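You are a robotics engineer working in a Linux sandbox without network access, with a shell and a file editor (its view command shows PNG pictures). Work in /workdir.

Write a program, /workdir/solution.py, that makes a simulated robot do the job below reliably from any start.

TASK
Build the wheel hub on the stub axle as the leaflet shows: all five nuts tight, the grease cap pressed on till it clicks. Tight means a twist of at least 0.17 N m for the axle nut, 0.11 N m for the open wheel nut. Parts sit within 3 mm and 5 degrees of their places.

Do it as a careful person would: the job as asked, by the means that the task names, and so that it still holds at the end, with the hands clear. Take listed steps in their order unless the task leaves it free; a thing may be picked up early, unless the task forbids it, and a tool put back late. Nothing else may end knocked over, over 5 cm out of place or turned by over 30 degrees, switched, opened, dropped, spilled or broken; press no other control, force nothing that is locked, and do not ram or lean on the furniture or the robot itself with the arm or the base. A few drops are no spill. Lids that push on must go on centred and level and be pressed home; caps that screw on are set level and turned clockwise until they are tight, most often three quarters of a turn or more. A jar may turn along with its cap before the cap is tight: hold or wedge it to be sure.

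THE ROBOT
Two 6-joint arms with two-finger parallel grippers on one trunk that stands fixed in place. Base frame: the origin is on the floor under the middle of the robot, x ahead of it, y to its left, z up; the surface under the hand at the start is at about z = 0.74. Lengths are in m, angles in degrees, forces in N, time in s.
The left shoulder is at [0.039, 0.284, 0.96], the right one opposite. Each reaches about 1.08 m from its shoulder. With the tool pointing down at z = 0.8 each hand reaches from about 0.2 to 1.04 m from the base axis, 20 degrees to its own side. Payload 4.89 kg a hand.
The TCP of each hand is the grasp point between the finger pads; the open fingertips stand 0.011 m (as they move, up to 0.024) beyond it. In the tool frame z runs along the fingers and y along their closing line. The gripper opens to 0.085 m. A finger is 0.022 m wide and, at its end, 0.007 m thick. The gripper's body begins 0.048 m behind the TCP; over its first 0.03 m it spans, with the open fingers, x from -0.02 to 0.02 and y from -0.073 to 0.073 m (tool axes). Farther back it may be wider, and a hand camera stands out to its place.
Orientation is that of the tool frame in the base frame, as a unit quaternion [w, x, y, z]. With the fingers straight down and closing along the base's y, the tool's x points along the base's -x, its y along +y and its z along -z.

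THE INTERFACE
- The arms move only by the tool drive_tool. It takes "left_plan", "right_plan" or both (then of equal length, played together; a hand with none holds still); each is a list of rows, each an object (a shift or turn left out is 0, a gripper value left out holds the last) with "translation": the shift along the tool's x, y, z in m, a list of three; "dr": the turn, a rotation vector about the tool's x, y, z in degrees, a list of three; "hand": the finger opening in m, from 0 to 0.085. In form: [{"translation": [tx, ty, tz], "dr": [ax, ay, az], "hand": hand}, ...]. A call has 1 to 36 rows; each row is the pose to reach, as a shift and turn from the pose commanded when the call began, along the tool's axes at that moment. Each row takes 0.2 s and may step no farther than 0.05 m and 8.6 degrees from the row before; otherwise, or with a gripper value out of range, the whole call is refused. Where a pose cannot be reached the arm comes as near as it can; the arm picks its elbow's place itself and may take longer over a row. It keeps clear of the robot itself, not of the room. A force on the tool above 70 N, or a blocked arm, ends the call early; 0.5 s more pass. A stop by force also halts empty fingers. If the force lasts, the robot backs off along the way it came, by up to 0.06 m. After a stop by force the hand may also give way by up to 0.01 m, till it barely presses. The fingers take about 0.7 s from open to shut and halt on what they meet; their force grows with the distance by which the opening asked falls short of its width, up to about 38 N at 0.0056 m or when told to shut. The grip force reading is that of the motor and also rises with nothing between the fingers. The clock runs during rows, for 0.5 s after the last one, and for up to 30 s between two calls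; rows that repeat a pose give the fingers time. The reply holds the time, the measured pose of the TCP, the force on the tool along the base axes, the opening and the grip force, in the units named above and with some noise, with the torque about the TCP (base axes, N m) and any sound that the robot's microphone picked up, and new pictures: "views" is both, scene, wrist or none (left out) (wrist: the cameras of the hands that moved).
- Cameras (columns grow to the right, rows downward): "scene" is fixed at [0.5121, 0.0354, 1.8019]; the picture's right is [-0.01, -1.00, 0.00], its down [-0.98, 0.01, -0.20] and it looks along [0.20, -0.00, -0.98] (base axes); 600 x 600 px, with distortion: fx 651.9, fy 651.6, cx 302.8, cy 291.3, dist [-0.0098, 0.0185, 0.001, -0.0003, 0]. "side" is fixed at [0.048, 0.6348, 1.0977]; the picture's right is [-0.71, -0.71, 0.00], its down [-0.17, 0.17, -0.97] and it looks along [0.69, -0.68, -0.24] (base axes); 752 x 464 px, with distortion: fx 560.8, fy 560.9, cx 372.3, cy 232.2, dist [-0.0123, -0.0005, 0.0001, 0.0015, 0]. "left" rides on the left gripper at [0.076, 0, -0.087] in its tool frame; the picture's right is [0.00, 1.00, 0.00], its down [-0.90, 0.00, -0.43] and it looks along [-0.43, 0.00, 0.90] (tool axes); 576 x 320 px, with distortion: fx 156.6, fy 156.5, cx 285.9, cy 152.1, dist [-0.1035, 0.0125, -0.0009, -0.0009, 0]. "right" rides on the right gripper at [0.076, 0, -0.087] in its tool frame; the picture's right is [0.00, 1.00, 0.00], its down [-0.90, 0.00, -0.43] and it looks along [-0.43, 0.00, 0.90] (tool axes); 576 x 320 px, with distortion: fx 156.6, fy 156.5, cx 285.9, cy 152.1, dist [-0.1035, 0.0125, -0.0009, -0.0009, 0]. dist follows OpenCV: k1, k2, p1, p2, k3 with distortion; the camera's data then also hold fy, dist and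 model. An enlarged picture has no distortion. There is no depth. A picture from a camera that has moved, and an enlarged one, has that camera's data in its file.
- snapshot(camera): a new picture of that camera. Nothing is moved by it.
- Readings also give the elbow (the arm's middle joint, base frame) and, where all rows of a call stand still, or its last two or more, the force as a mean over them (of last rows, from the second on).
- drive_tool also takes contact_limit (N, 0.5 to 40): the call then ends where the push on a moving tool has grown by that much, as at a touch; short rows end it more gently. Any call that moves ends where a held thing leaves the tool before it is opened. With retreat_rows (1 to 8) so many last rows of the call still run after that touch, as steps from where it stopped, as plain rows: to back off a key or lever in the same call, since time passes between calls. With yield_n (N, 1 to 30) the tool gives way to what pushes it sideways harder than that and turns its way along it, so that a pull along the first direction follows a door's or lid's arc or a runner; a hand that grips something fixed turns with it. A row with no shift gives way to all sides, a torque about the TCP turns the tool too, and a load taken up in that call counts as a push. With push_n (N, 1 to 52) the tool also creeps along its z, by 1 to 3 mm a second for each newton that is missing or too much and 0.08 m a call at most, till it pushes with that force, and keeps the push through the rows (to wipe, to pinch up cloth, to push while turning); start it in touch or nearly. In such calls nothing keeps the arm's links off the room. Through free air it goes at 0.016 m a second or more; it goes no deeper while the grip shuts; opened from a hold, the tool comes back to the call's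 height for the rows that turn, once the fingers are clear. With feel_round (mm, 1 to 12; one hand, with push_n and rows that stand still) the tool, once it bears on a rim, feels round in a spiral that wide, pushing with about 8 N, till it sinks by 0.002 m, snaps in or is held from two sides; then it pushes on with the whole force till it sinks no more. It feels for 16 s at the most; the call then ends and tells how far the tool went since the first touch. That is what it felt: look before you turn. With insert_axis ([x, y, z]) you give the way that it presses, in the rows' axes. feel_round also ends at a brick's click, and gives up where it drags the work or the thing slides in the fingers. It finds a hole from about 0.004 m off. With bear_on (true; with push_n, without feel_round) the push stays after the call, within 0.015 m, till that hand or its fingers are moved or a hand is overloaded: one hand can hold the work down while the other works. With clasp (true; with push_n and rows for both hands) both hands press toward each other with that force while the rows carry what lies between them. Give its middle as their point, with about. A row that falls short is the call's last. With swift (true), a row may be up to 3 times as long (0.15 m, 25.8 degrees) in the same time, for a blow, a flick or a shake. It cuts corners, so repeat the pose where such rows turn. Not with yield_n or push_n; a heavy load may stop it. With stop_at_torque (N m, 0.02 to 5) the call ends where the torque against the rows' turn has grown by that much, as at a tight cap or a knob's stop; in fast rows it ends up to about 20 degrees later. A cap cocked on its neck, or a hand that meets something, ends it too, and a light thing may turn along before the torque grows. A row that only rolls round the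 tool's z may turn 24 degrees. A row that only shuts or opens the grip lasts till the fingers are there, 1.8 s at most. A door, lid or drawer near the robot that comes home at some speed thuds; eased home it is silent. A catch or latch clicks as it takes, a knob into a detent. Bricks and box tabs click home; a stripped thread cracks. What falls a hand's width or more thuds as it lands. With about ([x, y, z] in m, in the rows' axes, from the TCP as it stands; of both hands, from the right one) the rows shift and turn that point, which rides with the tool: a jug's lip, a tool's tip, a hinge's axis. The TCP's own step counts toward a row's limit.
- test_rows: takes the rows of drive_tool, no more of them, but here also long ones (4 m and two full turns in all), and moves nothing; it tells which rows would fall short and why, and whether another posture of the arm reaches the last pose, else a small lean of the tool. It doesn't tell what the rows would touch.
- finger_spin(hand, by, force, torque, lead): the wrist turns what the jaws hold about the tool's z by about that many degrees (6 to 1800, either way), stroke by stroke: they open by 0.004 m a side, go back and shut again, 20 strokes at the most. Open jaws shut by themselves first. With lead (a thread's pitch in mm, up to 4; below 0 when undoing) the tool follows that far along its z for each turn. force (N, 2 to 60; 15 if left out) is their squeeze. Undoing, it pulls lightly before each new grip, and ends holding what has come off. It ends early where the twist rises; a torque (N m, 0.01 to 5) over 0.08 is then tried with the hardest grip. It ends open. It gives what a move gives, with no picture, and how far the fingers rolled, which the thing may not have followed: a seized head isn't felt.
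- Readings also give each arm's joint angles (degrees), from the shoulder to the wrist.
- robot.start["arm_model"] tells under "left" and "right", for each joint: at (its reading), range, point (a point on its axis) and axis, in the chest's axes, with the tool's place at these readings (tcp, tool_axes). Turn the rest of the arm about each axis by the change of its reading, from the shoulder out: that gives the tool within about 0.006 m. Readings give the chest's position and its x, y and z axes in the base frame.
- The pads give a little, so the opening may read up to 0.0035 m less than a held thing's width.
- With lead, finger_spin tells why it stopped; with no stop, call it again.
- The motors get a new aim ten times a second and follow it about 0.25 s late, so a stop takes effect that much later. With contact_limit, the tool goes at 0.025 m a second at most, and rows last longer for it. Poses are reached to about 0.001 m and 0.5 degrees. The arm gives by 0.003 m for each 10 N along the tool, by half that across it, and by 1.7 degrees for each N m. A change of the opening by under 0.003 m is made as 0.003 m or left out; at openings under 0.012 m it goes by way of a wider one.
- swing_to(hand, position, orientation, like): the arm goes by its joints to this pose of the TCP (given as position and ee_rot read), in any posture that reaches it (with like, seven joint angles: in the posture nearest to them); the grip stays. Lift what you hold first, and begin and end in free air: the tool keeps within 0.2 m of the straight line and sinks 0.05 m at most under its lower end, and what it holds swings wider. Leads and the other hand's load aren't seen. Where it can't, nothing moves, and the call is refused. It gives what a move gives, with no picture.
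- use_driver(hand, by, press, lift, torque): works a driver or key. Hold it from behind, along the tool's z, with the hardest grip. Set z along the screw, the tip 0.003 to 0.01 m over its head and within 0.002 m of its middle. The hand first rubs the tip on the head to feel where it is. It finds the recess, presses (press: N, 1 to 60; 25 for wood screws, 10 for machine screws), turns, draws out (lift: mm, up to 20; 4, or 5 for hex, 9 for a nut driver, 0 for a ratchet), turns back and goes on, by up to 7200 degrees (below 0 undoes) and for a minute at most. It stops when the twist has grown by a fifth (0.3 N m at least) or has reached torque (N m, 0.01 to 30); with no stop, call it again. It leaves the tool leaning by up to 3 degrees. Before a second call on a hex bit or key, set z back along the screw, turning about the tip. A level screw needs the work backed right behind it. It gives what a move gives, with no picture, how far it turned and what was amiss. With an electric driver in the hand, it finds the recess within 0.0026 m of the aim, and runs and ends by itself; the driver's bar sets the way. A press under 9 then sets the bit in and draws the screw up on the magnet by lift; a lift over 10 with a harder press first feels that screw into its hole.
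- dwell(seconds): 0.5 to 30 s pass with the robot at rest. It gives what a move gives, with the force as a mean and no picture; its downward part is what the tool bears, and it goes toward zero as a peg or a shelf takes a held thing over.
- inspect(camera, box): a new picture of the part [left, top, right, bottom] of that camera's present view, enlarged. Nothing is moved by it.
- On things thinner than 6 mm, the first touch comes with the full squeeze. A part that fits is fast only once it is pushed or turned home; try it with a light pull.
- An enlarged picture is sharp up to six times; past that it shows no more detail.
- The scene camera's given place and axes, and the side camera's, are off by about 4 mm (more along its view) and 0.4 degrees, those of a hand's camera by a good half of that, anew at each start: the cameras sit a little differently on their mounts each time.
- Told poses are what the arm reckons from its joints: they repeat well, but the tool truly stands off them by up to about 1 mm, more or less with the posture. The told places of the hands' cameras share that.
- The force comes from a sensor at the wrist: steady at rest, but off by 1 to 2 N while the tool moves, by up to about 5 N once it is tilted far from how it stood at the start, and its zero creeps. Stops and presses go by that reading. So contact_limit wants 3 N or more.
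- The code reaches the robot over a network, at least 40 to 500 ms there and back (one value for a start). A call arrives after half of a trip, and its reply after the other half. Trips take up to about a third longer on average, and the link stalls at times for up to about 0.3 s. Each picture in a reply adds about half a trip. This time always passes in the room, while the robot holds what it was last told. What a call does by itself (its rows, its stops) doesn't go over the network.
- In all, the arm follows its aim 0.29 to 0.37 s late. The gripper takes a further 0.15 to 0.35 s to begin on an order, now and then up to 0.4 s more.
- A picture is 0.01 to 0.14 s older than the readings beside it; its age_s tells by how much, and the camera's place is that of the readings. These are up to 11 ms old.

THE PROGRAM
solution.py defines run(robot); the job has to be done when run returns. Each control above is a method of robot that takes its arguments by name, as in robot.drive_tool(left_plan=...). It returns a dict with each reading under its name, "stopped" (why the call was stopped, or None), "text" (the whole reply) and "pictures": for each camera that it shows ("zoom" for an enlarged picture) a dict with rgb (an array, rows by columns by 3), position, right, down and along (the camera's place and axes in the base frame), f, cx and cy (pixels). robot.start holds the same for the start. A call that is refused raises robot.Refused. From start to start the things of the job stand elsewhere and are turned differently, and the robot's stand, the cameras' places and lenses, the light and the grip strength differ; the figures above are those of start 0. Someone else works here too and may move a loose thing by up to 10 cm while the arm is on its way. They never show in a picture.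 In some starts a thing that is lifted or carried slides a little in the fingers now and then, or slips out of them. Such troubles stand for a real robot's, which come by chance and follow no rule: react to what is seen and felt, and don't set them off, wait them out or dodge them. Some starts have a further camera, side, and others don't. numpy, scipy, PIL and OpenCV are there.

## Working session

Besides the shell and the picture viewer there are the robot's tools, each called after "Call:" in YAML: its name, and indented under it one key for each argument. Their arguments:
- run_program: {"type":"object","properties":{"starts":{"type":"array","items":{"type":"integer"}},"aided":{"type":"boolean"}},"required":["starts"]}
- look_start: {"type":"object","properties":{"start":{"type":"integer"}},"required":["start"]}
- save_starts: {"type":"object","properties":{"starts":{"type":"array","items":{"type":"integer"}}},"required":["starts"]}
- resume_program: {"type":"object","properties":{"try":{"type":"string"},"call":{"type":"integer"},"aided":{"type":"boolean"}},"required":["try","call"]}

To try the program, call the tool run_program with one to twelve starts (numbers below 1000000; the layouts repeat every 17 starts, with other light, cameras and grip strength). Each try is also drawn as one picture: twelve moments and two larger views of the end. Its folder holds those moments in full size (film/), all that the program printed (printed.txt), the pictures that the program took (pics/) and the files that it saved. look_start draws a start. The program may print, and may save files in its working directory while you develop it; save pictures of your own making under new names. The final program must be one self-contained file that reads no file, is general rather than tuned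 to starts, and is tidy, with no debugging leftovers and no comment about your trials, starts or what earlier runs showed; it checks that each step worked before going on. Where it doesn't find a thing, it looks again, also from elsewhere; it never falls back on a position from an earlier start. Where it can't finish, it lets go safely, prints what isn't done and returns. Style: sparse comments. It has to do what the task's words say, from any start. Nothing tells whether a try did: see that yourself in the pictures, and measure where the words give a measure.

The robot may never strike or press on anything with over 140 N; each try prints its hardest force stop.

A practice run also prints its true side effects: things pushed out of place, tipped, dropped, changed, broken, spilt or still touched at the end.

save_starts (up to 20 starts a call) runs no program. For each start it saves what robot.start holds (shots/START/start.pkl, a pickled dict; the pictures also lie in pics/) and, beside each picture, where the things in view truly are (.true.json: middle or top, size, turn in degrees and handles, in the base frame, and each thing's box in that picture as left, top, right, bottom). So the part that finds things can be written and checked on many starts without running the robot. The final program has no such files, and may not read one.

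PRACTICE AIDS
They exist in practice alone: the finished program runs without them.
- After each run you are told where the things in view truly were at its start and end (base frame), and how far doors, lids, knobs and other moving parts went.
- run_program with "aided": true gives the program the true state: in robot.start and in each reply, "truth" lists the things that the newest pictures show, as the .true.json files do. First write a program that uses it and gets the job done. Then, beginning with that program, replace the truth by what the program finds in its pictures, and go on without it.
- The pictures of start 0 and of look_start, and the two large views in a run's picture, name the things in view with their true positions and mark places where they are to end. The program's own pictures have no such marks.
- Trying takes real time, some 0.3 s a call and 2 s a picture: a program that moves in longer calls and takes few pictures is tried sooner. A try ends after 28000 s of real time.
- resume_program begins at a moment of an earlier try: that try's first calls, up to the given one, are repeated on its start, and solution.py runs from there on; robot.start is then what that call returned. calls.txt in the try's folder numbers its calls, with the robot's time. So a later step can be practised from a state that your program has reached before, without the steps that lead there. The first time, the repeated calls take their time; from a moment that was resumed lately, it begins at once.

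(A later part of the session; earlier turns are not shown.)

Call:
run_program:
  starts: [99,100,101,102,103,104,105,106,107,108,109,110]

```text
start 99: the program ran to its end; ended at 1715 s after 494 calls; force stops 0; side effects: none; picture: runs/026_start99/film.png
truly, at the start (base frame, m): sealed bearing middle [0.787, -0.142, 0.747], turned -62.0 degrees; sealed bearing middle [0.897, 0.046, 0.747], turned -113.0 degrees; spacer tube middle [0.899, 0.193, 0.751], turned 132.0 degrees; wheel hub middle [0.849, 0.46, 0.766], turned -57.0 degrees; thrust washer middle [0.655, -0.176, 0.759], turned -82.0 degrees; axle nut middle [0.745, -0.244, 0.747], turned 139.0 degrees; grease cap middle [0.717, 0.029, 0.756], turned 5.0 degrees; open wheel nut middle [0.9, -0.25, 0.749], turned -90.0 degrees; open wheel nut middle [0.678, 0.229, 0.749], turned -151.0 degrees; open wheel nut middle [0.703, -0.105, 0.749], turned -28.0 degrees; open wheel nut middle [0.851, -0.063, 0.749], turned 174.0 degrees; washer peg middle [0.655, -0.176, 0.751], turned -82.0 degrees
truly, at the end (base frame, m): sealed bearing middle [0.77, 0.15, 0.823], turned -46.0 degrees; sealed bearing middle [0.77, 0.15, 0.787], turned -114.0 degrees; spacer tube middle [0.77, 0.15, 0.805], turned 127.0 degrees; wheel hub middle [0.77, 0.15, 0.806], turned -90.0 degrees; thrust washer middle [0.77, 0.149, 0.832], turned -110.0 degrees; axle nut middle [0.77, 0.15, 0.84], turned 168.0 degrees; grease cap middle [0.77, 0.15, 0.84], turned 15.0 degrees; open wheel nut middle [0.819, 0.1, 0.813], turned -134.0 degrees; open wheel nut middle [0.82, 0.199, 0.813], turned -104.0 degrees; open wheel nut middle [0.72, 0.101, 0.813], turned 76.0 degrees; open wheel nut middle [0.721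, 0.2, 0.813], turned 166.0 degrees
setback: the hub slipped out of the fingers

start 100: the program ran to its end; ended at 1615 s after 469 calls; force stops 0; side effects: none; picture: runs/026_start100/film.png
truly, at the start (base frame, m): sealed bearing middle [0.737, -0.095, 0.747], turned -13.0 degrees; sealed bearing middle [0.629, -0.081, 0.747], turned 3.0 degrees; spacer tube middle [0.726, -0.337, 0.751], turned 112.0 degrees; wheel hub middle [0.668, 0.229, 0.766], turned 24.0 degrees; thrust washer middle [0.651, -0.259, 0.759], turned -87.0 degrees; axle nut middle [0.535, -0.116, 0.747], turned -17.0 degrees; grease cap middle [0.886, -0.155, 0.756], turned -102.0 degrees; open wheel nut middle [0.768, -0.16, 0.749], turned 39.0 degrees; open wheel nut middle [0.62, -0.33, 0.749], turned -43.0 degrees; open wheel nut middle [0.552, -0.351, 0.749], turned -134.0 degrees; open wheel nut middle [0.796, -0.269, 0.749], turned -81.0 degrees; washer peg middle [0.651, -0.259, 0.751], turned -87.0 degrees
truly, at the end (base frame, m): sealed bearing middle [0.72, 0.05, 0.787], turned -5.0 degrees; sealed bearing middle [0.72, 0.05, 0.823], turned -24.0 degrees; spacer tube middle [0.72, 0.05, 0.805], turned 115.0 degrees; wheel hub middle [0.72, 0.05, 0.806], turned 0.0 degrees; thrust washer middle [0.72, 0.05, 0.832], turned -116.0 degrees; axle nut middle [0.72, 0.05, 0.84], turned -28.0 degrees; grease cap middle [0.72, 0.05, 0.84], turned -81.0 degrees; open wheel nut middle [0.67, 0.0, 0.813], turned 138.0 degrees; open wheel nut middle [0.67, 0.099, 0.813], turned -134.0 degrees; open wheel nut middle [0.769, 0.099, 0.813], turned -105.0 degrees; open wheel nut middle [0.769, 0.0, 0.813], turned -74.0 degrees
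setback: the grease cap is not where it was seen

start 101: the program ran to its end; ended at 1590 s after 453 calls; force stops 0; side effects: none; picture: runs/026_start101/film.png
truly, at the start (base frame, m): sealed bearing middle [0.702, 0.138, 0.747], turned 37.0 degrees; sealed bearing middle [1.0, -0.069, 0.747], turned 96.0 degrees; spacer tube middle [0.75, 0.206, 0.751], turned 96.0 degrees; wheel hub middle [0.899, 0.395, 0.766], turned -114.0 degrees; thrust washer middle [0.758, -0.196, 0.759], turned -72.0 degrees; axle nut middle [0.81, -0.038, 0.747], turned 177.0 degrees; grease cap middle [0.866, -0.243, 0.756], turned -42.0 degrees; open wheel nut middle [0.734, -0.281, 0.749], turned 78.0 degrees; open wheel nut middle [0.701, -0.025, 0.749], turned -101.0 degrees; open wheel nut middle [0.988, 0.01, 0.749], turned -12.0 degrees; open wheel nut middle [0.907, -0.088, 0.749], turned -18.0 degrees; washer peg middle [0.758, -0.196, 0.751], turned -72.0 degrees
truly, at the end (base frame, m): sealed bearing middle [0.82, 0.1, 0.787], turned 32.0 degrees; sealed bearing middle [0.82, 0.1, 0.823], turned 105.0 degrees; spacer tube middle [0.82, 0.1, 0.805], turned 98.0 degrees; wheel hub middle [0.821, 0.1, 0.806], turned -90.0 degrees; thrust washer middle [0.82, 0.1, 0.832], turned -24.0 degrees; axle nut middle [0.82, 0.1, 0.84], turned 39.0 degrees; grease cap middle [0.821, 0.1, 0.84], turned -35.0 degrees; open wheel nut middle [0.771, 0.05, 0.813], turned 137.0 degrees; open wheel nut middle [0.87, 0.149, 0.813], turned -44.0 degrees; open wheel nut middle [0.87, 0.05, 0.813], turned -14.0 degrees; open wheel nut middle [0.771, 0.149, 0.813], turned -15.0 degrees
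setback: the axle nut slipped out of the fingers

start 102: the program ran to its end; ended at 1561 s after 478 calls; force stops 0; side effects: none; picture: runs/026_start102/film.png
truly, at the start (base frame, m): sealed bearing middle [0.645, -0.131, 0.747], turned -77.0 degrees; sealed bearing middle [0.553, -0.16, 0.747], turned 85.0 degrees; spacer tube middle [0.641, -0.058, 0.751], turned 158.0 degrees; wheel hub middle [0.659, 0.341, 0.766], turned -17.0 degrees; thrust washer middle [0.675, -0.215, 0.759], turned -114.0 degrees; axle nut middle [0.764, -0.02, 0.747], turned -126.0 degrees; grease cap middle [0.857, -0.003, 0.756], turned 91.0 degrees; open wheel nut middle [0.732, -0.076, 0.749], turned 72.0 degrees; open wheel nut middle [0.793, 0.194, 0.749], turned -164.0 degrees; open wheel nut middle [0.651, 0.006, 0.749], turned -173.0 degrees; open wheel nut middle [0.774, -0.18, 0.749], turned 67.0 degrees; washer peg middle [0.675, -0.215, 0.751], turned -114.0 degrees
truly, at the end (base frame, m): sealed bearing middle [0.72, 0.1, 0.787], turned -68.0 degrees; sealed bearing middle [0.72, 0.1, 0.823], turned 103.0 degrees; spacer tube middle [0.72, 0.1, 0.805], turned 167.0 degrees; wheel hub middle [0.72, 0.1, 0.806], turned 0.0 degrees; thrust washer middle [0.72, 0.1, 0.831], turned -124.0 degrees; axle nut middle [0.72, 0.1, 0.84], turned -150.0 degrees; grease cap middle [0.72, 0.1, 0.84], turned 108.0 degrees; open wheel nut middle [0.769, 0.15, 0.813], turned 137.0 degrees; open wheel nut middle [0.671, 0.05, 0.813], turned -44.0 degrees; open wheel nut middle [0.67, 0.149, 0.813], turned 166.0 degrees; open wheel nut middle [0.77, 0.051, 0.813], turned 47.0 degrees
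setback: the axle nut slipped out of the fingers

start 103: the program ran to its end; ended at 1492 s after 431 calls; force stops 0; side effects: none; picture: runs/026_start103/film.png
truly, at the start (base frame, m): sealed bearing middle [0.912, 0.01, 0.747], turned 24.0 degrees; sealed bearing middle [0.714, -0.118, 0.747], turned -31.0 degrees; spacer tube middle [0.738, 0.166, 0.751], turned -47.0 degrees; wheel hub middle [0.866, 0.425, 0.766], turned 151.0 degrees; thrust washer middle [0.721, -0.26, 0.759], turned -78.0 degrees; axle nut middle [0.78, -0.006, 0.747], turned 125.0 degrees; grease cap middle [0.659, 0.041, 0.756], turned -9.0 degrees; open wheel nut middle [0.826, 0.275, 0.749], turned -155.0 degrees; open wheel nut middle [0.683, 0.196, 0.749], turned -5.0 degrees; open wheel nut middle [0.881, -0.118, 0.749], turned 7.0 degrees; open wheel nut middle [0.806, -0.116, 0.749], turned -9.0 degrees; washer peg middle [0.721, -0.26, 0.751], turned -78.0 degrees
truly, at the end (base frame, m): sealed bearing middle [0.82, 0.1, 0.823], turned 32.0 degrees; sealed bearing middle [0.82, 0.1, 0.787], turned -16.0 degrees; spacer tube middle [0.82, 0.1, 0.805], turned -56.0 degrees; wheel hub middle [0.821, 0.1, 0.806], turned 90.0 degrees; thrust washer middle [0.82, 0.1, 0.831], turned -24.0 degrees; axle nut middle [0.82, 0.1, 0.84], turned 91.0 degrees; grease cap middle [0.821, 0.1, 0.84], turned -1.0 degrees; open wheel nut middle [0.87, 0.15, 0.813], turned -102.0 degrees; open wheel nut middle [0.771, 0.05, 0.813], turned 76.0 degrees; open wheel nut middle [0.87, 0.051, 0.813], turned 46.0 degrees; open wheel nut middle [0.771, 0.149, 0.813], turned -14.0 degrees

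start 104: the program ran to its end; ended at 1807 s after 487 calls; force stops 0; side effects: none; picture: runs/026_start104/film.png
truly, at the start (base frame, m): sealed bearing middle [0.928, 0.181, 0.747], turned -179.0 degrees; sealed bearing middle [0.698, 0.003, 0.747], turned -154.0 degrees; spacer tube middle [0.619, 0.144, 0.751], turned 158.0 degrees; wheel hub middle [0.821, 0.406, 0.766], turned -109.0 degrees; thrust washer middle [0.716, -0.088, 0.759], turned -70.0 degrees; axle nut middle [0.921, 0.1, 0.747], turned -87.0 degrees; grease cap middle [0.848, -0.037, 0.756], turned -107.0 degrees; open wheel nut middle [0.694, 0.249, 0.749], turned 129.0 degrees; open wheel nut middle [0.936, -0.184, 0.749], turned -29.0 degrees; open wheel nut middle [0.729, -0.206, 0.749], turned -121.0 degrees; open wheel nut middle [0.838, -0.152, 0.749], turned 177.0 degrees; washer peg middle [0.716, -0.088, 0.751], turned -70.0 degrees
truly, at the end (base frame, m): sealed bearing middle [0.77, 0.15, 0.823], turned 148.0 degrees; sealed bearing middle [0.77, 0.15, 0.787], turned -142.0 degrees; spacer tube middle [0.77, 0.15, 0.805], turned 151.0 degrees; wheel hub middle [0.77, 0.15, 0.806], turned -90.0 degrees; thrust washer middle [0.769, 0.15, 0.831], turned -115.0 degrees; axle nut middle [0.77, 0.15, 0.84], turned -85.0 degrees; grease cap middle [0.77, 0.15, 0.84], turned -86.0 degrees; open wheel nut middle [0.819, 0.2, 0.813], turned -163.0 degrees; open wheel nut middle [0.82, 0.101, 0.813], turned -14.0 degrees; open wheel nut middle [0.721, 0.1, 0.813], turned -45.0 degrees; open wheel nut middle [0.72, 0.199, 0.813], turned 166.0 degrees

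start 105: the program ran to its end; ended at 1364 s after 373 calls; force stops 0; side effects: none; picture: runs/026_start105/film.png
truly, at the start (base frame, m): sealed bearing middle [0.843, 0.19, 0.747], turned -146.0 degrees; sealed bearing middle [0.601, 0.021, 0.747], turned -19.0 degrees; spacer tube middle [0.695, 0.095, 0.751], turned -20.0 degrees; wheel hub middle [0.724, 0.459, 0.766], turned 153.0 degrees; thrust washer middle [0.716, -0.181, 0.759], turned -109.0 degrees; axle nut middle [0.585, -0.08, 0.747], turned -141.0 degrees; grease cap middle [0.781, 0.054, 0.756], turned -54.0 degrees; open wheel nut middle [0.554, -0.162, 0.749], turned 158.0 degrees; open wheel nut middle [0.584, 0.222, 0.749], turned -111.0 degrees; open wheel nut middle [0.85, -0.049, 0.749], turned -67.0 degrees; open wheel nut middle [0.747, -0.107, 0.749], turned 170.0 degrees; washer peg middle [0.716, -0.181, 0.751], turned -109.0 degrees
truly, at the end (base frame, m): sealed bearing middle [0.72, 0.2, 0.787], turned -145.0 degrees; sealed bearing middle [0.72, 0.2, 0.823], turned -15.0 degrees; spacer tube middle [0.72, 0.2, 0.805], turned 7.0 degrees; wheel hub middle [0.72, 0.199, 0.806], turned -180.0 degrees; thrust washer middle [0.721, 0.199, 0.832], turned -109.0 degrees; axle nut middle [0.72, 0.2, 0.84], turned -139.0 degrees; grease cap middle [0.72, 0.199, 0.84], turned -41.0 degrees; open wheel nut middle [0.671, 0.249, 0.813], turned 166.0 degrees; open wheel nut middle [0.77, 0.249, 0.813], turned -43.0 degrees; open wheel nut middle [0.77, 0.15, 0.813], turned -73.0 degrees; open wheel nut middle [0.671, 0.15, 0.813], turned -104.0 degrees

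start 106: the program ran to its end; ended at 1950 s after 830 calls; force stops 0; side effects: none; picture: runs/026_start106/film.png
truly, at the start (base frame, m): sealed bearing middle [0.784, 0.072, 0.747], turned 154.0 degrees; sealed bearing middle [0.781, -0.136, 0.747], turned 26.0 degrees; spacer tube middle [0.696, -0.314, 0.751], turned 90.0 degrees; wheel hub middle [0.641, 0.377, 0.766], turned -52.0 degrees; thrust washer middle [0.565, -0.291, 0.759], turned -68.0 degrees; axle nut middle [0.76, -0.295, 0.747], turned -22.0 degrees; grease cap middle [0.562, -0.035, 0.756], turned 156.0 degrees; open wheel nut middle [0.849, -0.203, 0.749], turned 78.0 degrees; open wheel nut middle [0.694, -0.053, 0.749], turned -48.0 degrees; open wheel nut middle [0.771, -0.008, 0.749], turned -51.0 degrees; open wheel nut middle [0.949, -0.223, 0.749], turned -37.0 degrees; washer peg middle [0.565, -0.291, 0.751], turned -68.0 degrees
truly, at the end (base frame, m): sealed bearing middle [0.67, 0.1, 0.787], turned 176.0 degrees; sealed bearing middle [0.67, 0.1, 0.823], turned 46.0 degrees; spacer tube middle [0.67, 0.1, 0.805], turned 115.0 degrees; wheel hub middle [0.67, 0.1, 0.806], turned -102.0 degrees; thrust washer middle [0.669, 0.1, 0.832], turned -17.0 degrees; axle nut middle [0.67, 0.1, 0.84], turned -76.0 degrees; grease cap middle [0.67, 0.1, 0.84], turned 157.0 degrees; open wheel nut middle [0.632, 0.158, 0.813], turned -146.0 degrees; open wheel nut middle [0.612, 0.061, 0.813], turned 65.0 degrees; open wheel nut middle [0.729, 0.138, 0.813], turned 4.0 degrees; open wheel nut middle [0.833, -0.036, 0.75], turned 21.0 degrees; washer peg middle [0.565, -0.291, 0.751], turned -68.0 degrees
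setback: the hub slipped out of the fingers
setback: the wheel nut slipped out of the fingers
setback: the wheel nut slipped out of the fingers
setback: the wheel nut slipped out of the fingers
setback: the wheel nut slipped out of the fingers
setback: the wheel nut slipped out of the fingers
setback: neither hand gets at the wheel nut
setback: neither hand gets at the wheel nut
setback: the wheel nut is not where it was seen
setback: neither hand gets at the wheel nut
setback: neither hand gets at the wheel nut
setback: the wheel nut is not where it was seen
setback: neither hand gets at the wheel nut
Not done: wheel nut 4, turning the hub as the leaflet shows (neither hand gets at the wheel nut).

start 107: the program ran to its end; ended at 1596 s after 493 calls; force stops 0; side effects: none; picture: runs/026_start107/film.png
truly, at the start (base frame, m): sealed bearing middle [0.816, 0.014, 0.747], turned 54.0 degrees; sealed bearing middle [0.586, 0.214, 0.747], turned -115.0 degrees; spacer tube middle [0.576, 0.037, 0.751], turned -177.0 degrees; wheel hub middle [0.8, 0.366, 0.766], turned 125.0 degrees; thrust washer middle [0.591, -0.136, 0.759], turned -62.0 degrees; axle nut middle [0.924, 0.01, 0.747], turned -130.0 degrees; grease cap middle [0.894, -0.193, 0.756], turned -36.0 degrees; open wheel nut middle [0.723, -0.001, 0.749], turned 23.0 degrees; open wheel nut middle [0.596, -0.06, 0.749], turned 6.0 degrees; open wheel nut middle [0.928, -0.085, 0.749], turned 162.0 degrees; open wheel nut middle [0.771, -0.299, 0.749], turned -147.0 degrees; washer peg middle [0.591, -0.136, 0.751], turned -62.0 degrees
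truly, at the end (base frame, m): sealed bearing middle [0.72, 0.15, 0.823], turned 59.0 degrees; sealed bearing middle [0.72, 0.15, 0.787], turned -129.0 degrees; spacer tube middle [0.72, 0.15, 0.805], turned -179.0 degrees; wheel hub middle [0.72, 0.15, 0.806], turned 90.0 degrees; thrust washer middle [0.72, 0.149, 0.832], turned -25.0 degrees; axle nut middle [0.72, 0.15, 0.84], turned -142.0 degrees; grease cap middle [0.72, 0.15, 0.84], turned -17.0 degrees; open wheel nut middle [0.77, 0.199, 0.813], turned 137.0 degrees; open wheel nut middle [0.671, 0.1, 0.813], turned -105.0 degrees; open wheel nut middle [0.671, 0.199, 0.813], turned 165.0 degrees; open wheel nut middle [0.77, 0.1, 0.813], turned 166.0 degrees
setback: the bearing is not where it was seen
setback: the wheel nut slipped out of the fingers

start 108: the program ran to its end; ended at 606 s after 392 calls; force stops 0; side effects: none; picture: runs/026_start108/film.png
truly, at the start (base frame, m): sealed bearing middle [0.668, 0.014, 0.747], turned 1.0 degrees; sealed bearing middle [0.785, -0.069, 0.747], turned -174.0 degrees; spacer tube middle [0.935, 0.234, 0.751], turned -112.0 degrees; wheel hub middle [0.728, 0.318, 0.766], turned -158.0 degrees; thrust washer middle [0.676, -0.171, 0.759], turned -70.0 degrees; axle nut middle [0.847, -0.026, 0.747], turned -108.0 degrees; grease cap middle [0.919, -0.1, 0.756], turned 97.0 degrees; open wheel nut middle [0.985, 0.041, 0.749], turned 129.0 degrees; open wheel nut middle [0.88, 0.038, 0.749], turned -22.0 degrees; open wheel nut middle [0.92, 0.011, 0.749], turned 15.0 degrees; open wheel nut middle [0.701, 0.153, 0.749], turned -168.0 degrees; washer peg middle [0.676, -0.171, 0.751], turned -70.0 degrees
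truly, at the end (base frame, m): sealed bearing middle [0.82, 0.15, 0.787], turned 10.0 degrees; sealed bearing middle [0.675, -0.027, 0.747], turned -174.0 degrees; spacer tube middle [0.934, 0.188, 0.754], turned 171.0 degrees; wheel hub middle [0.728, 0.318, 0.766], turned -158.0 degrees; thrust washer middle [0.676, -0.171, 0.759], turned -70.0 degrees; axle nut middle [0.692, 0.049, 0.747], turned -110.0 degrees; grease cap middle [0.919, -0.1, 0.756], turned 97.0 degrees; open wheel nut middle [0.985, 0.041, 0.749], turned 129.0 degrees; open wheel nut middle [0.88, 0.038, 0.749], turned -22.0 degrees; open wheel nut middle [0.92, 0.011, 0.749], turned 15.0 degrees; open wheel nut middle [0.701, 0.153, 0.749], turned -168.0 degrees
setback: the spacer slipped out of the fingers
setback: neither hand gets at the spacer
setback: neither hand gets at the spacer
setback: the spacer is not where it was seen
setback: neither hand gets at the spacer
setback: neither hand gets at the spacer
setback: the spacer is not where it was seen
setback: neither hand gets at the spacer
setback: neither hand gets at the spacer
setback: the spacer is not where it was seen
Not done: spacer, making room for the hub, hub, outer bearing, washer, axle nut, grease cap, wheel nut 1, wheel nut 2, wheel nut 3, wheel nut 4, turning the hub as the leaflet shows (the spacer is not where it was seen).

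start 109: the program ran to its end; ended at 1491 s after 397 calls; force stops 0; side effects: none; picture: runs/026_start109/film.png
truly, at the start (base frame, m): sealed bearing middle [0.815, 0.211, 0.747], turned 76.0 degrees; sealed bearing middle [0.748, -0.088, 0.747], turned 128.0 degrees; spacer tube middle [0.712, -0.222, 0.751], turned 111.0 degrees; wheel hub middle [0.65, 0.344, 0.766], turned 88.0 degrees; thrust washer middle [0.613, -0.275, 0.759], turned -101.0 degrees; axle nut middle [0.854, 0.052, 0.747], turned -109.0 degrees; grease cap middle [0.926, -0.259, 0.756], turned 87.0 degrees; open wheel nut middle [0.747, 0.196, 0.749], turned 72.0 degrees; open wheel nut middle [0.548, -0.065, 0.749], turned 148.0 degrees; open wheel nut middle [0.587, -0.018, 0.749], turned 59.0 degrees; open wheel nut middle [0.621, -0.171, 0.749], turned 29.0 degrees; washer peg middle [0.613, -0.275, 0.751], turned -101.0 degrees
truly, at the end (base frame, m): sealed bearing middle [0.72, 0.1, 0.787], turned 69.0 degrees; sealed bearing middle [0.72, 0.1, 0.823], turned 132.0 degrees; spacer tube middle [0.72, 0.1, 0.805], turned 123.0 degrees; wheel hub middle [0.72, 0.1, 0.806], turned 90.0 degrees; thrust washer middle [0.721, 0.1, 0.832], turned -110.0 degrees; axle nut middle [0.72, 0.1, 0.84], turned -132.0 degrees; grease cap middle [0.72, 0.1, 0.84], turned 92.0 degrees; open wheel nut middle [0.671, 0.05, 0.813], turned -163.0 degrees; open wheel nut middle [0.77, 0.05, 0.813], turned 106.0 degrees; open wheel nut middle [0.769, 0.149, 0.813], turned 136.0 degrees; open wheel nut middle [0.67, 0.149, 0.813], turned 46.0 degrees

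start 110: the program ran to its end; ended at 1511 s after 427 calls; force stops 0; side effects: none; picture: runs/026_start110/film.png
truly, at the start (base frame, m): sealed bearing middle [0.653, -0.013, 0.747], turned 37.0 degrees; sealed bearing middle [0.923, 0.186, 0.747], turned 43.0 degrees; spacer tube middle [0.864, 0.075, 0.751], turned 177.0 degrees; wheel hub middle [0.725, 0.403, 0.766], turned -78.0 degrees; thrust washer middle [0.673, -0.112, 0.759], turned -99.0 degrees; axle nut middle [0.761, 0.058, 0.747], turned 5.0 degrees; grease cap middle [0.945, -0.17, 0.756], turned 33.0 degrees; open wheel nut middle [1.008, 0.214, 0.749], turned 87.0 degrees; open wheel nut middle [0.775, 0.139, 0.749], turned -130.0 degrees; open wheel nut middle [0.927, 0.313, 0.749], turned 153.0 degrees; open wheel nut middle [0.977, 0.105, 0.749], turned 46.0 degrees; washer peg middle [0.673, -0.112, 0.751], turned -99.0 degrees
truly, at the end (base frame, m): sealed bearing middle [0.82, 0.25, 0.787], turned 52.0 degrees; sealed bearing middle [0.82, 0.25, 0.823], turned 44.0 degrees; spacer tube middle [0.82, 0.25, 0.805], turned 180.0 degrees; wheel hub middle [0.82, 0.25, 0.806], turned -90.0 degrees; thrust washer middle [0.82, 0.249, 0.832], turned -100.0 degrees; axle nut middle [0.82, 0.25, 0.84], turned -8.0 degrees; grease cap middle [0.82, 0.25, 0.84], turned 70.0 degrees; open wheel nut middle [0.869, 0.2, 0.813], turned 106.0 degrees; open wheel nut middle [0.77, 0.201, 0.813], turned -103.0 degrees; open wheel nut middle [0.87, 0.299, 0.813], turned -164.0 degrees; open wheel nut middle [0.771, 0.3, 0.813], turned -15.0 degrees
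```

```bash
cd /workdir; cp -r src src_old8; grep -n "SETBACK\|=====\|stock\|look \|grip " runs/026_start108/log.txt | cut -c1-330 | head -60; cat dev/off.py; cat dev/dm.py
```

```text
1:    ===== finding the parts
15:    stock hub(728,318,739 0.83) peg(676,-172,739 1.00) grease cap(920,-101,739 0.94) spacer(934,234,739 0.99) washer(677,-180,747 0.94) wheel nut(880,38,739 0.96) wheel nut(700,153,739 0.94) wheel nut(920,11,739 0.94) wheel nut(985,41,739 0.94) axle nut(847,-26,739 0.92) bearing(785,-70,739 0.88) bearing(668,13,739 0.85)
16:    ===== inner bearing
17:    grip <tool [667.5  13.3 767.6] yaw 160.0 lean [ 0. -0.] m 0.00> room 16.2
20:    look <bearing [667.5  13.3 739.2] yaw -2.1 lean [0. 0.] m 0.85> -> <bearing [669.1  13.6 738.9] yaw 0.1 lean [-0.  0.] m 0.97> [0.97]
37:    ===== spacer
38:    grip <tool [932.3 234.5 767.4] yaw 170.0 lean [-1.6 -8.9] m 0.00> room 16.1
41:    look <spacer [934.4 234.2 739.2] yaw -0.0 lean [ 0. -0.] m 0.99> -> <spacer [935.5 233.5 739.5] yaw 0.0 lean [-0.1 -0. ] m 1.00> [1.0]
47:    SETBACK the spacer slipped out of the fingers
52:    stock hub(728,318,739 0.84) peg(676,-172,739 1.00) grease cap(920,-101,739 0.94) washer(677,-180,747 0.94) wheel nut(880,38,739 0.97) wheel nut(985,41,739 0.95) wheel nut(700,153,739 0.93) wheel nut(920,11,739 0.93) axle nut(847,-27,739 0.92) bearing(785,-70,739 0.87) spacer(931,190,739 0.49)
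53:    stock hub(728,318,739 0.84) peg(676,-172,739 1.00) grease cap(920,-101,739 0.94) spacer(934,188,739 T 0.99) washer(677,-180,747 0.94) wheel nut(880,38,739 0.97) wheel nut(985,41,739 0.95) wheel nut(700,153,739 0.93) wheel nut(920,11,739 0.93) axle nut(847,-27,739 0.92) bearing(785,-70,739 0.87)
58:    SETBACK neither hand gets at the spacer
61:    stock hub(728,318,739 0.84) peg(676,-172,739 1.00) grease cap(920,-101,739 0.94) washer(677,-180,747 0.94) wheel nut(880,38,739 0.96) wheel nut(700,153,739 0.95) wheel nut(920,11,739 0.95) wheel nut(985,41,739 0.95) axle nut(847,-27,739 0.92) bearing(785,-70,739 0.87) spacer(929,190,739 0.53)
62:    stock hub(728,318,739 0.84) peg(676,-172,739 1.00) grease cap(920,-101,739 0.94) washer(677,-180,747 0.94) wheel nut(880,38,739 0.96) wheel nut(700,153,739 0.95) wheel nut(920,11,739 0.95) wheel nut(985,41,739 0.95) axle nut(847,-27,739 0.92) bearing(785,-70,739 0.87) spacer(934,188,739 T 0.99)
67:    SETBACK neither hand gets at the spacer
70:    stock hub(728,318,739 0.83) peg(676,-172,739 1.00) grease cap(920,-101,739 0.93) washer(677,-180,747 0.94) wheel nut(880,38,739 0.95) wheel nut(700,153,739 0.94) wheel nut(920,11,739 0.93) wheel nut(985,41,739 0.93) axle nut(847,-26,739 0.92) bearing(785,-70,739 0.87) spacer(929,190,739 0.53)
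71:    stock hub(728,318,739 0.83) peg(676,-172,739 1.00) grease cap(920,-101,739 0.93) washer(677,-180,747 0.94) wheel nut(880,38,739 0.95) wheel nut(700,153,739 0.94) wheel nut(920,11,739 0.93) wheel nut(985,41,739 0.93) axle nut(847,-26,739 0.92) bearing(785,-70,739 0.87) spacer(912,192,739 T 0.58)
77:    stock hub(728,318,739 0.83) peg(676,-172,739 1.00) grease cap(920,-101,739 0.93) washer(677,-180,747 0.94) wheel nut(880,38,739 0.95) wheel nut(700,153,739 0.94) wheel nut(920,11,739 0.93) wheel nut(985,41,739 0.93) axle nut(847,-26,739 0.92) bearing(785,-70,739 0.87) spacer(589,24,739 T 0.58)
78:    stock hub(728,318,739 0.83) peg(676,-172,739 1.00) grease cap(920,-101,739 0.93) washer(677,-180,747 0.94) wheel nut(880,38,739 0.95) wheel nut(700,153,739 0.94) wheel nut(920,11,739 0.93) wheel nut(985,41,739 0.93) axle nut(847,-26,739 0.92) bearing(785,-70,739 0.87) spacer(589,24,739 T 0.58)
79:    stock hub(728,318,739 0.83) peg(676,-172,739 1.00) grease cap(920,-101,739 0.93) washer(677,-180,747 0.94) wheel nut(880,38,739 0.95) wheel nut(700,153,739 0.94) wheel nut(920,11,739 0.93) wheel nut(985,41,739 0.93) axle nut(847,-26,739 0.92) bearing(785,-70,739 0.87) spacer(589,24,739 T 0.58)
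80:    stock hub(728,318,739 0.83) peg(676,-172,739 1.00) grease cap(920,-101,739 0.93) washer(677,-180,747 0.94) wheel nut(880,38,739 0.95) wheel nut(700,153,739 0.94) wheel nut(920,11,739 0.93) wheel nut(985,41,739 0.93) axle nut(847,-26,739 0.92) bearing(785,-70,739 0.87) spacer(589,24,739 T 0.58)
81:    stock hub(728,318,739 0.83) peg(676,-172,739 1.00) grease cap(920,-101,739 0.93) washer(677,-180,747 0.94) wheel nut(880,38,739 0.95) wheel nut(700,153,739 0.94) wheel nut(920,11,739 0.93) wheel nut(985,41,739 0.93) axle nut(847,-26,739 0.92) bearing(785,-70,739 0.87) spacer(589,24,739 T 0.58)
82:    stock hub(728,318,739 0.83) peg(676,-172,739 1.00) grease cap(920,-101,739 0.93) washer(677,-180,747 0.94) wheel nut(880,38,739 0.95) wheel nut(700,153,739 0.94) wheel nut(920,11,739 0.93) wheel nut(985,41,739 0.93) axle nut(847,-26,739 0.92) bearing(785,-70,739 0.87) spacer(589,24,739 T 0.58)
84:    stock hub(728,318,739 0.83) peg(676,-172,739 1.00) grease cap(920,-101,739 0.93) washer(677,-180,747 0.94) wheel nut(880,38,739 0.95) wheel nut(700,153,739 0.94) wheel nut(920,11,739 0.93) wheel nut(985,41,739 0.93) axle nut(847,-26,739 0.92) bearing(785,-70,739 0.87) spacer(589,24,739 T 0.58)
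85:    stock hub(728,318,739 0.83) peg(676,-172,739 1.00) grease cap(920,-101,739 0.93) washer(677,-180,747 0.94) wheel nut(880,38,739 0.95) wheel nut(700,153,739 0.94) wheel nut(920,11,739 0.93) wheel nut(985,41,739 0.93) axle nut(847,-26,739 0.92) bearing(785,-70,739 0.87) spacer(589,24,739 T 0.58)
86:    stock hub(728,318,739 0.83) peg(676,-172,739 1.00) grease cap(920,-101,739 0.93) washer(677,-180,747 0.94) wheel nut(880,38,739 0.95) wheel nut(700,153,739 0.94) wheel nut(920,11,739 0.93) wheel nut(985,41,739 0.93) axle nut(847,-26,739 0.92) bearing(785,-70,739 0.87) spacer(589,24,739 T 0.58)
87:    stock hub(728,318,739 0.83) peg(676,-172,739 1.00) grease cap(920,-101,739 0.93) washer(677,-180,747 0.94) wheel nut(880,38,739 0.95) wheel nut(700,153,739 0.94) wheel nut(920,11,739 0.93) wheel nut(985,41,739 0.93) axle nut(847,-26,739 0.92) bearing(785,-70,739 0.87) spacer(589,24,739 T 0.58)
90:    stock hub(728,318,739 0.83) peg(676,-172,739 1.00) grease cap(920,-101,739 0.93) washer(677,-180,747 0.94) wheel nut(880,38,739 0.95) wheel nut(700,153,739 0.94) wheel nut(920,11,739 0.93) wheel nut(985,41,739 0.93) axle nut(847,-26,739 0.92) bearing(785,-70,739 0.87) spacer(589,24,739 T 0.58)
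91:    stock hub(728,318,739 0.83) peg(676,-172,739 1.00) grease cap(920,-101,739 0.93) washer(677,-180,747 0.94) wheel nut(880,38,739 0.95) wheel nut(700,153,739 0.94) wheel nut(920,11,739 0.93) wheel nut(985,41,739 0.93) axle nut(847,-26,739 0.92) bearing(785,-70,739 0.87) spacer(813,-44,739 T 0.60)
92:    stock hub(728,318,739 0.83) peg(676,-172,739 1.00) grease cap(920,-101,739 0.93) washer(677,-180,747 0.94) wheel nut(880,38,739 0.95) wheel nut(700,153,739 0.94) wheel nut(920,11,739 0.93) wheel nut(985,41,739 0.93) axle nut(847,-26,739 0.92) bearing(785,-70,739 0.87) spacer(813,-44,739 T 0.60)
93:    stock hub(728,318,739 0.83) peg(676,-172,739 1.00) grease cap(920,-101,739 0.93) washer(677,-180,747 0.94) wheel nut(880,38,739 0.95) wheel nut(700,153,739 0.94) wheel nut(920,11,739 0.93) wheel nut(985,41,739 0.93) axle nut(847,-26,739 0.92) bearing(785,-70,739 0.87) spacer(813,-44,739 T 0.60)
96:    stock hub(728,318,739 0.83) peg(676,-172,739 1.00) grease cap(920,-101,739 0.93) washer(677,-180,747 0.94) wheel nut(880,38,739 0.95) wheel nut(700,153,739 0.94) wheel nut(920,11,739 0.93) wheel nut(985,41,739 0.93) axle nut(847,-26,739 0.92) bearing(785,-70,739 0.87) spacer(813,-44,739 T 0.60)
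97:    stock hub(728,318,739 0.83) peg(676,-172,739 1.00) grease cap(920,-101,739 0.93) washer(677,-180,747 0.94) wheel nut(880,38,739 0.95) wheel nut(700,153,739 0.94) wheel nut(920,11,739 0.93) wheel nut(985,41,739 0.93) axle nut(847,-26,739 0.92) bearing(785,-70,739 0.87) spacer(813,-44,739 T 0.60)
98:    stock hub(728,318,739 0.83) peg(676,-172,739 1.00) grease cap(920,-101,739 0.93) washer(677,-180,747 0.94) wheel nut(880,38,739 0.95) wheel nut(700,153,739 0.94) wheel nut(920,11,739 0.93) wheel nut(985,41,739 0.93) axle nut(847,-26,739 0.92) bearing(785,-70,739 0.87) spacer(816,192,749 T 0.62)
99:    stock hub(728,318,739 0.83) peg(676,-172,739 1.00) grease cap(920,-101,739 0.93) washer(677,-180,747 0.94) wheel nut(880,38,739 0.95) wheel nut(700,153,739 0.94) wheel nut(920,11,739 0.93) wheel nut(985,41,739 0.93) axle nut(847,-26,739 0.92) bearing(785,-70,739 0.87) spacer(816,192,749 T 0.62)
101:    stock hub(728,318,739 0.83) peg(676,-172,739 1.00) grease cap(920,-101,739 0.93) washer(677,-180,747 0.94) wheel nut(880,38,739 0.95) wheel nut(700,153,739 0.94) wheel nut(920,11,739 0.93) wheel nut(985,41,739 0.93) axle nut(847,-26,739 0.92) bearing(785,-70,739 0.87) spacer(816,192,749 T 0.62)
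102:    stock hub(728,318,739 0.83) peg(676,-172,739 1.00) grease cap(920,-101,739 0.93) washer(677,-180,747 0.94) wheel nut(880,38,739 0.95) wheel nut(700,153,739 0.94) wheel nut(920,11,739 0.93) wheel nut(985,41,739 0.93) axle nut(847,-26,739 0.92) bearing(785,-70,739 0.87) spacer(816,192,749 T 0.62)
103:    stock hub(728,318,739 0.83) peg(676,-172,739 1.00) grease cap(920,-101,739 0.93) washer(677,-180,747 0.94) wheel nut(880,38,739 0.95) wheel nut(700,153,739 0.94) wheel nut(920,11,739 0.93) wheel nut(985,41,739 0.93) axle nut(847,-26,739 0.92) bearing(785,-70,739 0.87) spacer(594,29,739 T 0.63)
104:    stock hub(728,318,739 0.83) peg(676,-172,739 1.00) grease cap(920,-101,739 0.93) washer(677,-180,747 0.94) wheel nut(880,38,739 0.95) wheel nut(700,153,739 0.94) wheel nut(920,11,739 0.93) wheel nut(985,41,739 0.93) axle nut(847,-26,739 0.92) bearing(785,-70,739 0.87) spacer(594,29,739 T 0.63)
105:    stock hub(728,318,739 0.83) peg(676,-172,739 1.00) grease cap(920,-101,739 0.93) washer(677,-180,747 0.94) wheel nut(880,38,739 0.95) wheel nut(700,153,739 0.94) wheel nut(920,11,739 0.93) wheel nut(985,41,739 0.93) axle nut(847,-26,739 0.92) bearing(785,-70,739 0.87) spacer(594,29,739 T 0.63)
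106:    stock hub(728,318,739 0.83) peg(676,-172,739 1.00) grease cap(920,-101,739 0.93) washer(677,-180,747 0.94) wheel nut(880,38,739 0.95) wheel nut(700,153,739 0.94) wheel nut(920,11,739 0.93) wheel nut(985,41,739 0.93) axle nut(847,-26,739 0.92) bearing(785,-70,739 0.87) spacer(520,23,739 T 0.67)
108:    stock hub(728,318,739 0.83) peg(676,-172,739 1.00) grease cap(920,-101,739 0.93) washer(677,-180,747 0.94) wheel nut(880,38,739 0.95) wheel nut(700,153,739 0.94) wheel nut(920,11,739 0.93) wheel nut(985,41,739 0.93) axle nut(847,-26,739 0.92) bearing(785,-70,739 0.87) spacer(520,23,739 T 0.67)
109:    stock hub(728,318,739 0.83) peg(676,-172,739 1.00) grease cap(920,-101,739 0.93) washer(677,-180,747 0.94) wheel nut(880,38,739 0.95) wheel nut(700,153,739 0.94) wheel nut(920,11,739 0.93) wheel nut(985,41,739 0.93) axle nut(847,-26,739 0.92) bearing(785,-70,739 0.87) spacer(520,23,739 T 0.67)
110:    stock hub(728,318,739 0.83) peg(676,-172,739 1.00) grease cap(920,-101,739 0.93) washer(677,-180,747 0.94) wheel nut(880,38,739 0.95) wheel nut(700,153,739 0.94) wheel nut(920,11,739 0.93) wheel nut(985,41,739 0.93) axle nut(847,-26,739 0.92) bearing(785,-70,739 0.87) spacer(594,247,739 T 0.70)
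111:    stock hub(728,318,739 0.83) peg(676,-172,739 1.00) grease cap(920,-101,739 0.93) washer(677,-180,747 0.94) wheel nut(880,38,739 0.95) wheel nut(700,153,739 0.94) wheel nut(920,11,739 0.93) wheel nut(985,41,739 0.93) axle nut(847,-26,739 0.92) bearing(785,-70,739 0.87) spacer(594,247,739 T 0.70)
112:    stock hub(728,318,739 0.83) peg(676,-172,739 1.00) grease cap(920,-101,739 0.93) washer(677,-180,747 0.94) wheel nut(880,38,739 0.95) wheel nut(700,153,739 0.94) wheel nut(920,11,739 0.93) wheel nut(985,41,739 0.93) axle nut(847,-26,739 0.92) bearing(785,-70,739 0.87) spacer(594,247,739 T 0.70)
113:    stock hub(728,318,739 0.83) peg(676,-172,739 1.00) grease cap(920,-101,739 0.93) washer(677,-180,747 0.94) wheel nut(880,38,739 0.95) wheel nut(700,153,739 0.94) wheel nut(920,11,739 0.93) wheel nut(985,41,739 0.93) axle nut(847,-26,739 0.92) bearing(785,-70,739 0.87) spacer(532,216,739 T 0.74)
114:    grip <tool [533.8 208.2 768. ] yaw -80.7 lean [35.5  5.8] m 0.00> room 18.0
118:    look <spacer [534.2 205.2 753.2] yaw 98.8 lean [-88.8 -14.5] m 0.74> -> <spacer [518.8 210.1 753.1] yaw -178.5 lean [ -0. -90.] m 0.26> [0.06, 0.26, 0.16]
119:    SETBACK the spacer is not where it was seen
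124:    stock hub(728,318,739 0.84) peg(676,-172,739 1.00) grease cap(919,-100,739 0.94) washer(677,-180,747 0.94) wheel nut(880,38,739 0.96) wheel nut(700,153,739 0.94) wheel nut(985,41,739 0.94) wheel nut(920,11,739 0.93) axle nut(847,-26,739 0.92) bearing(785,-70,739 0.86) spacer(929,190,739 0.49)
125:    stock hub(728,318,739 0.84) peg(676,-172,739 1.00) grease cap(919,-100,739 0.94) washer(677,-180,747 0.94) wheel nut(880,38,739 0.96) wheel nut(700,153,739 0.94) wheel nut(985,41,739 0.94) wheel nut(920,11,739 0.93) axle nut(847,-26,739 0.92) bearing(785,-70,739 0.86) spacer(912,193,739 T 0.60)
130:    SETBACK neither hand gets at the spacer
133:    stock hub(728,318,739 0.84) peg(676,-172,739 1.00) grease cap(920,-101,739 0.94) washer(677,-180,747 0.94) wheel nut(880,38,739 0.96) wheel nut(985,41,739 0.95) wheel nut(700,153,739 0.94) wheel nut(920,11,739 0.94) axle nut(847,-26,739 0.92) bearing(785,-70,739 0.87) spacer(929,190,739 0.48)
134:    stock hub(728,318,739 0.84) peg(676,-172,739 1.00) grease cap(920,-101,739 0.94) washer(677,-180,747 0.94) wheel nut(880,38,739 0.96) wheel nut(985,41,739 0.95) wheel nut(700,153,739 0.94) wheel nut(920,11,739 0.94) axle nut(847,-26,739 0.92) bearing(785,-70,739 0.87) spacer(946,186,739 T 0.54)
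139:    SETBACK neither hand gets at the spacer
142:    stock hub(728,318,739 0.83) peg(676,-172,739 1.00) grease cap(920,-101,739 0.93) washer(677,-180,747 0.94) wheel nut(880,38,739 0.96) wheel nut(700,153,739 0.94) wheel nut(920,11,739 0.94) wheel nut(985,41,739 0.94) bearing(785,-70,739 0.87) axle nut(847,-26,739 0.91) spacer(929,190,739 0.52)
143:    stock hub(728,318,739 0.83) peg(676,-172,739 1.00) grease cap(920,-101,739 0.93) washer(677,-180,747 0.94) wheel nut(880,38,739 0.96) wheel nut(700,153,739 0.94) wheel nut(920,11,739 0.94) wheel nut(985,41,739 0.94) bearing(785,-70,739 0.87) axle nut(847,-26,739 0.91) spacer(810,107,749 T 0.51)
149:    stock hub(728,318,739 0.83) peg(676,-172,739 1.00) grease cap(920,-101,739 0.93) washer(677,-180,747 0.94) wheel nut(880,38,739 0.96) wheel nut(700,153,739 0.94) wheel nut(920,11,739 0.94) wheel nut(985,41,739 0.94) bearing(785,-70,739 0.87) axle nut(847,-26,739 0.91) spacer(589,24,739 T 0.55)
150:    stock hub(728,318,739 0.83) peg(676,-172,739 1.00) grease cap(920,-101,739 0.93) washer(677,-180,747 0.94) wheel nut(880,38,739 0.96) wheel nut(700,153,739 0.94) wheel nut(920,11,739 0.94) wheel nut(985,41,739 0.94) bearing(785,-70,739 0.87) axle nut(847,-26,739 0.91) spacer(589,24,739 T 0.55)
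import sys,time,os,types; sys.path.insert(0,'/workdir/dev')
from util import *
import lib
from lib import *
os.chdir('/tmp')
lib.log=print
class FakeHand(Hand):
    def __init__(s,side,p=(0.6,0,0.9),R=DOWN,w=0.085):
        s.side=side; s.sign=1 if side=='left' else -1; s.base=np.array([0.06,0.42*s.sign,0.96]); s.rest=np.array([0.32,0.55*s.sign,1.0])
        s.aim=Body(None,p,R); s.load=None; s.w=w; s.mount=None
    @property
    def width(s): return s.w
    @property
    def tool(s): return Body(Gripper(s.w),s.aim.p,s.aim.R)
def state(run,start,n):
    B=Builder.__new__(Builder); B.bench=Bench(); B.hands=B.left,B.right=FakeHand('left'),FakeHand('right'); B.fitter=B.left
    fs=sorted(glob.glob(f'/workdir/runs/{run:03d}_start{start}/state_*.pkl'))
    load_state(B,[f for f in fs if int(f[-8:-4])<=n][-1]); return B
def view(run,start,n): return load_view(f'/workdir/runs/{run:03d}_start{start}/view_{n:04d}.pkl',lib)
import sys,glob; sys.path.insert(0,'/workdir/dev')
from util import *
# dm.py RUN:START:spec ...   spec = a-b | num | text
ims=[]
for arg in sys.argv[1:]:
    r,s,a=arg.split(':'); run=f'/workdir/runs/{int(r):03d}_start{s}'
    allf=sorted(glob.glob(f'{run}/dbg_*.jpg'))
    if a.replace('-','').isdigit():
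        lo,hi=(list(map(int,a.split('-')))*2)[:2] if '-' not in a else map(int,a.split('-'))
        fs=[f for f in allf if lo<=int(f.split('dbg_')[1].split('_')[0])<=hi]
    else: fs=sorted(glob.glob(f'{run}/**/*{a}*g',recursive=True))
    ims+=[cv2.imread(f) for f in fs]
ims=[i if i.shape[0]<=320 else cv2.resize(i,None,fx=320/i.shape[0],fy=320/i.shape[0],interpolation=cv2.INTER_AREA) for i in ims]
montage(ims,min(3,len(ims)),'/tmp/a.png')
```

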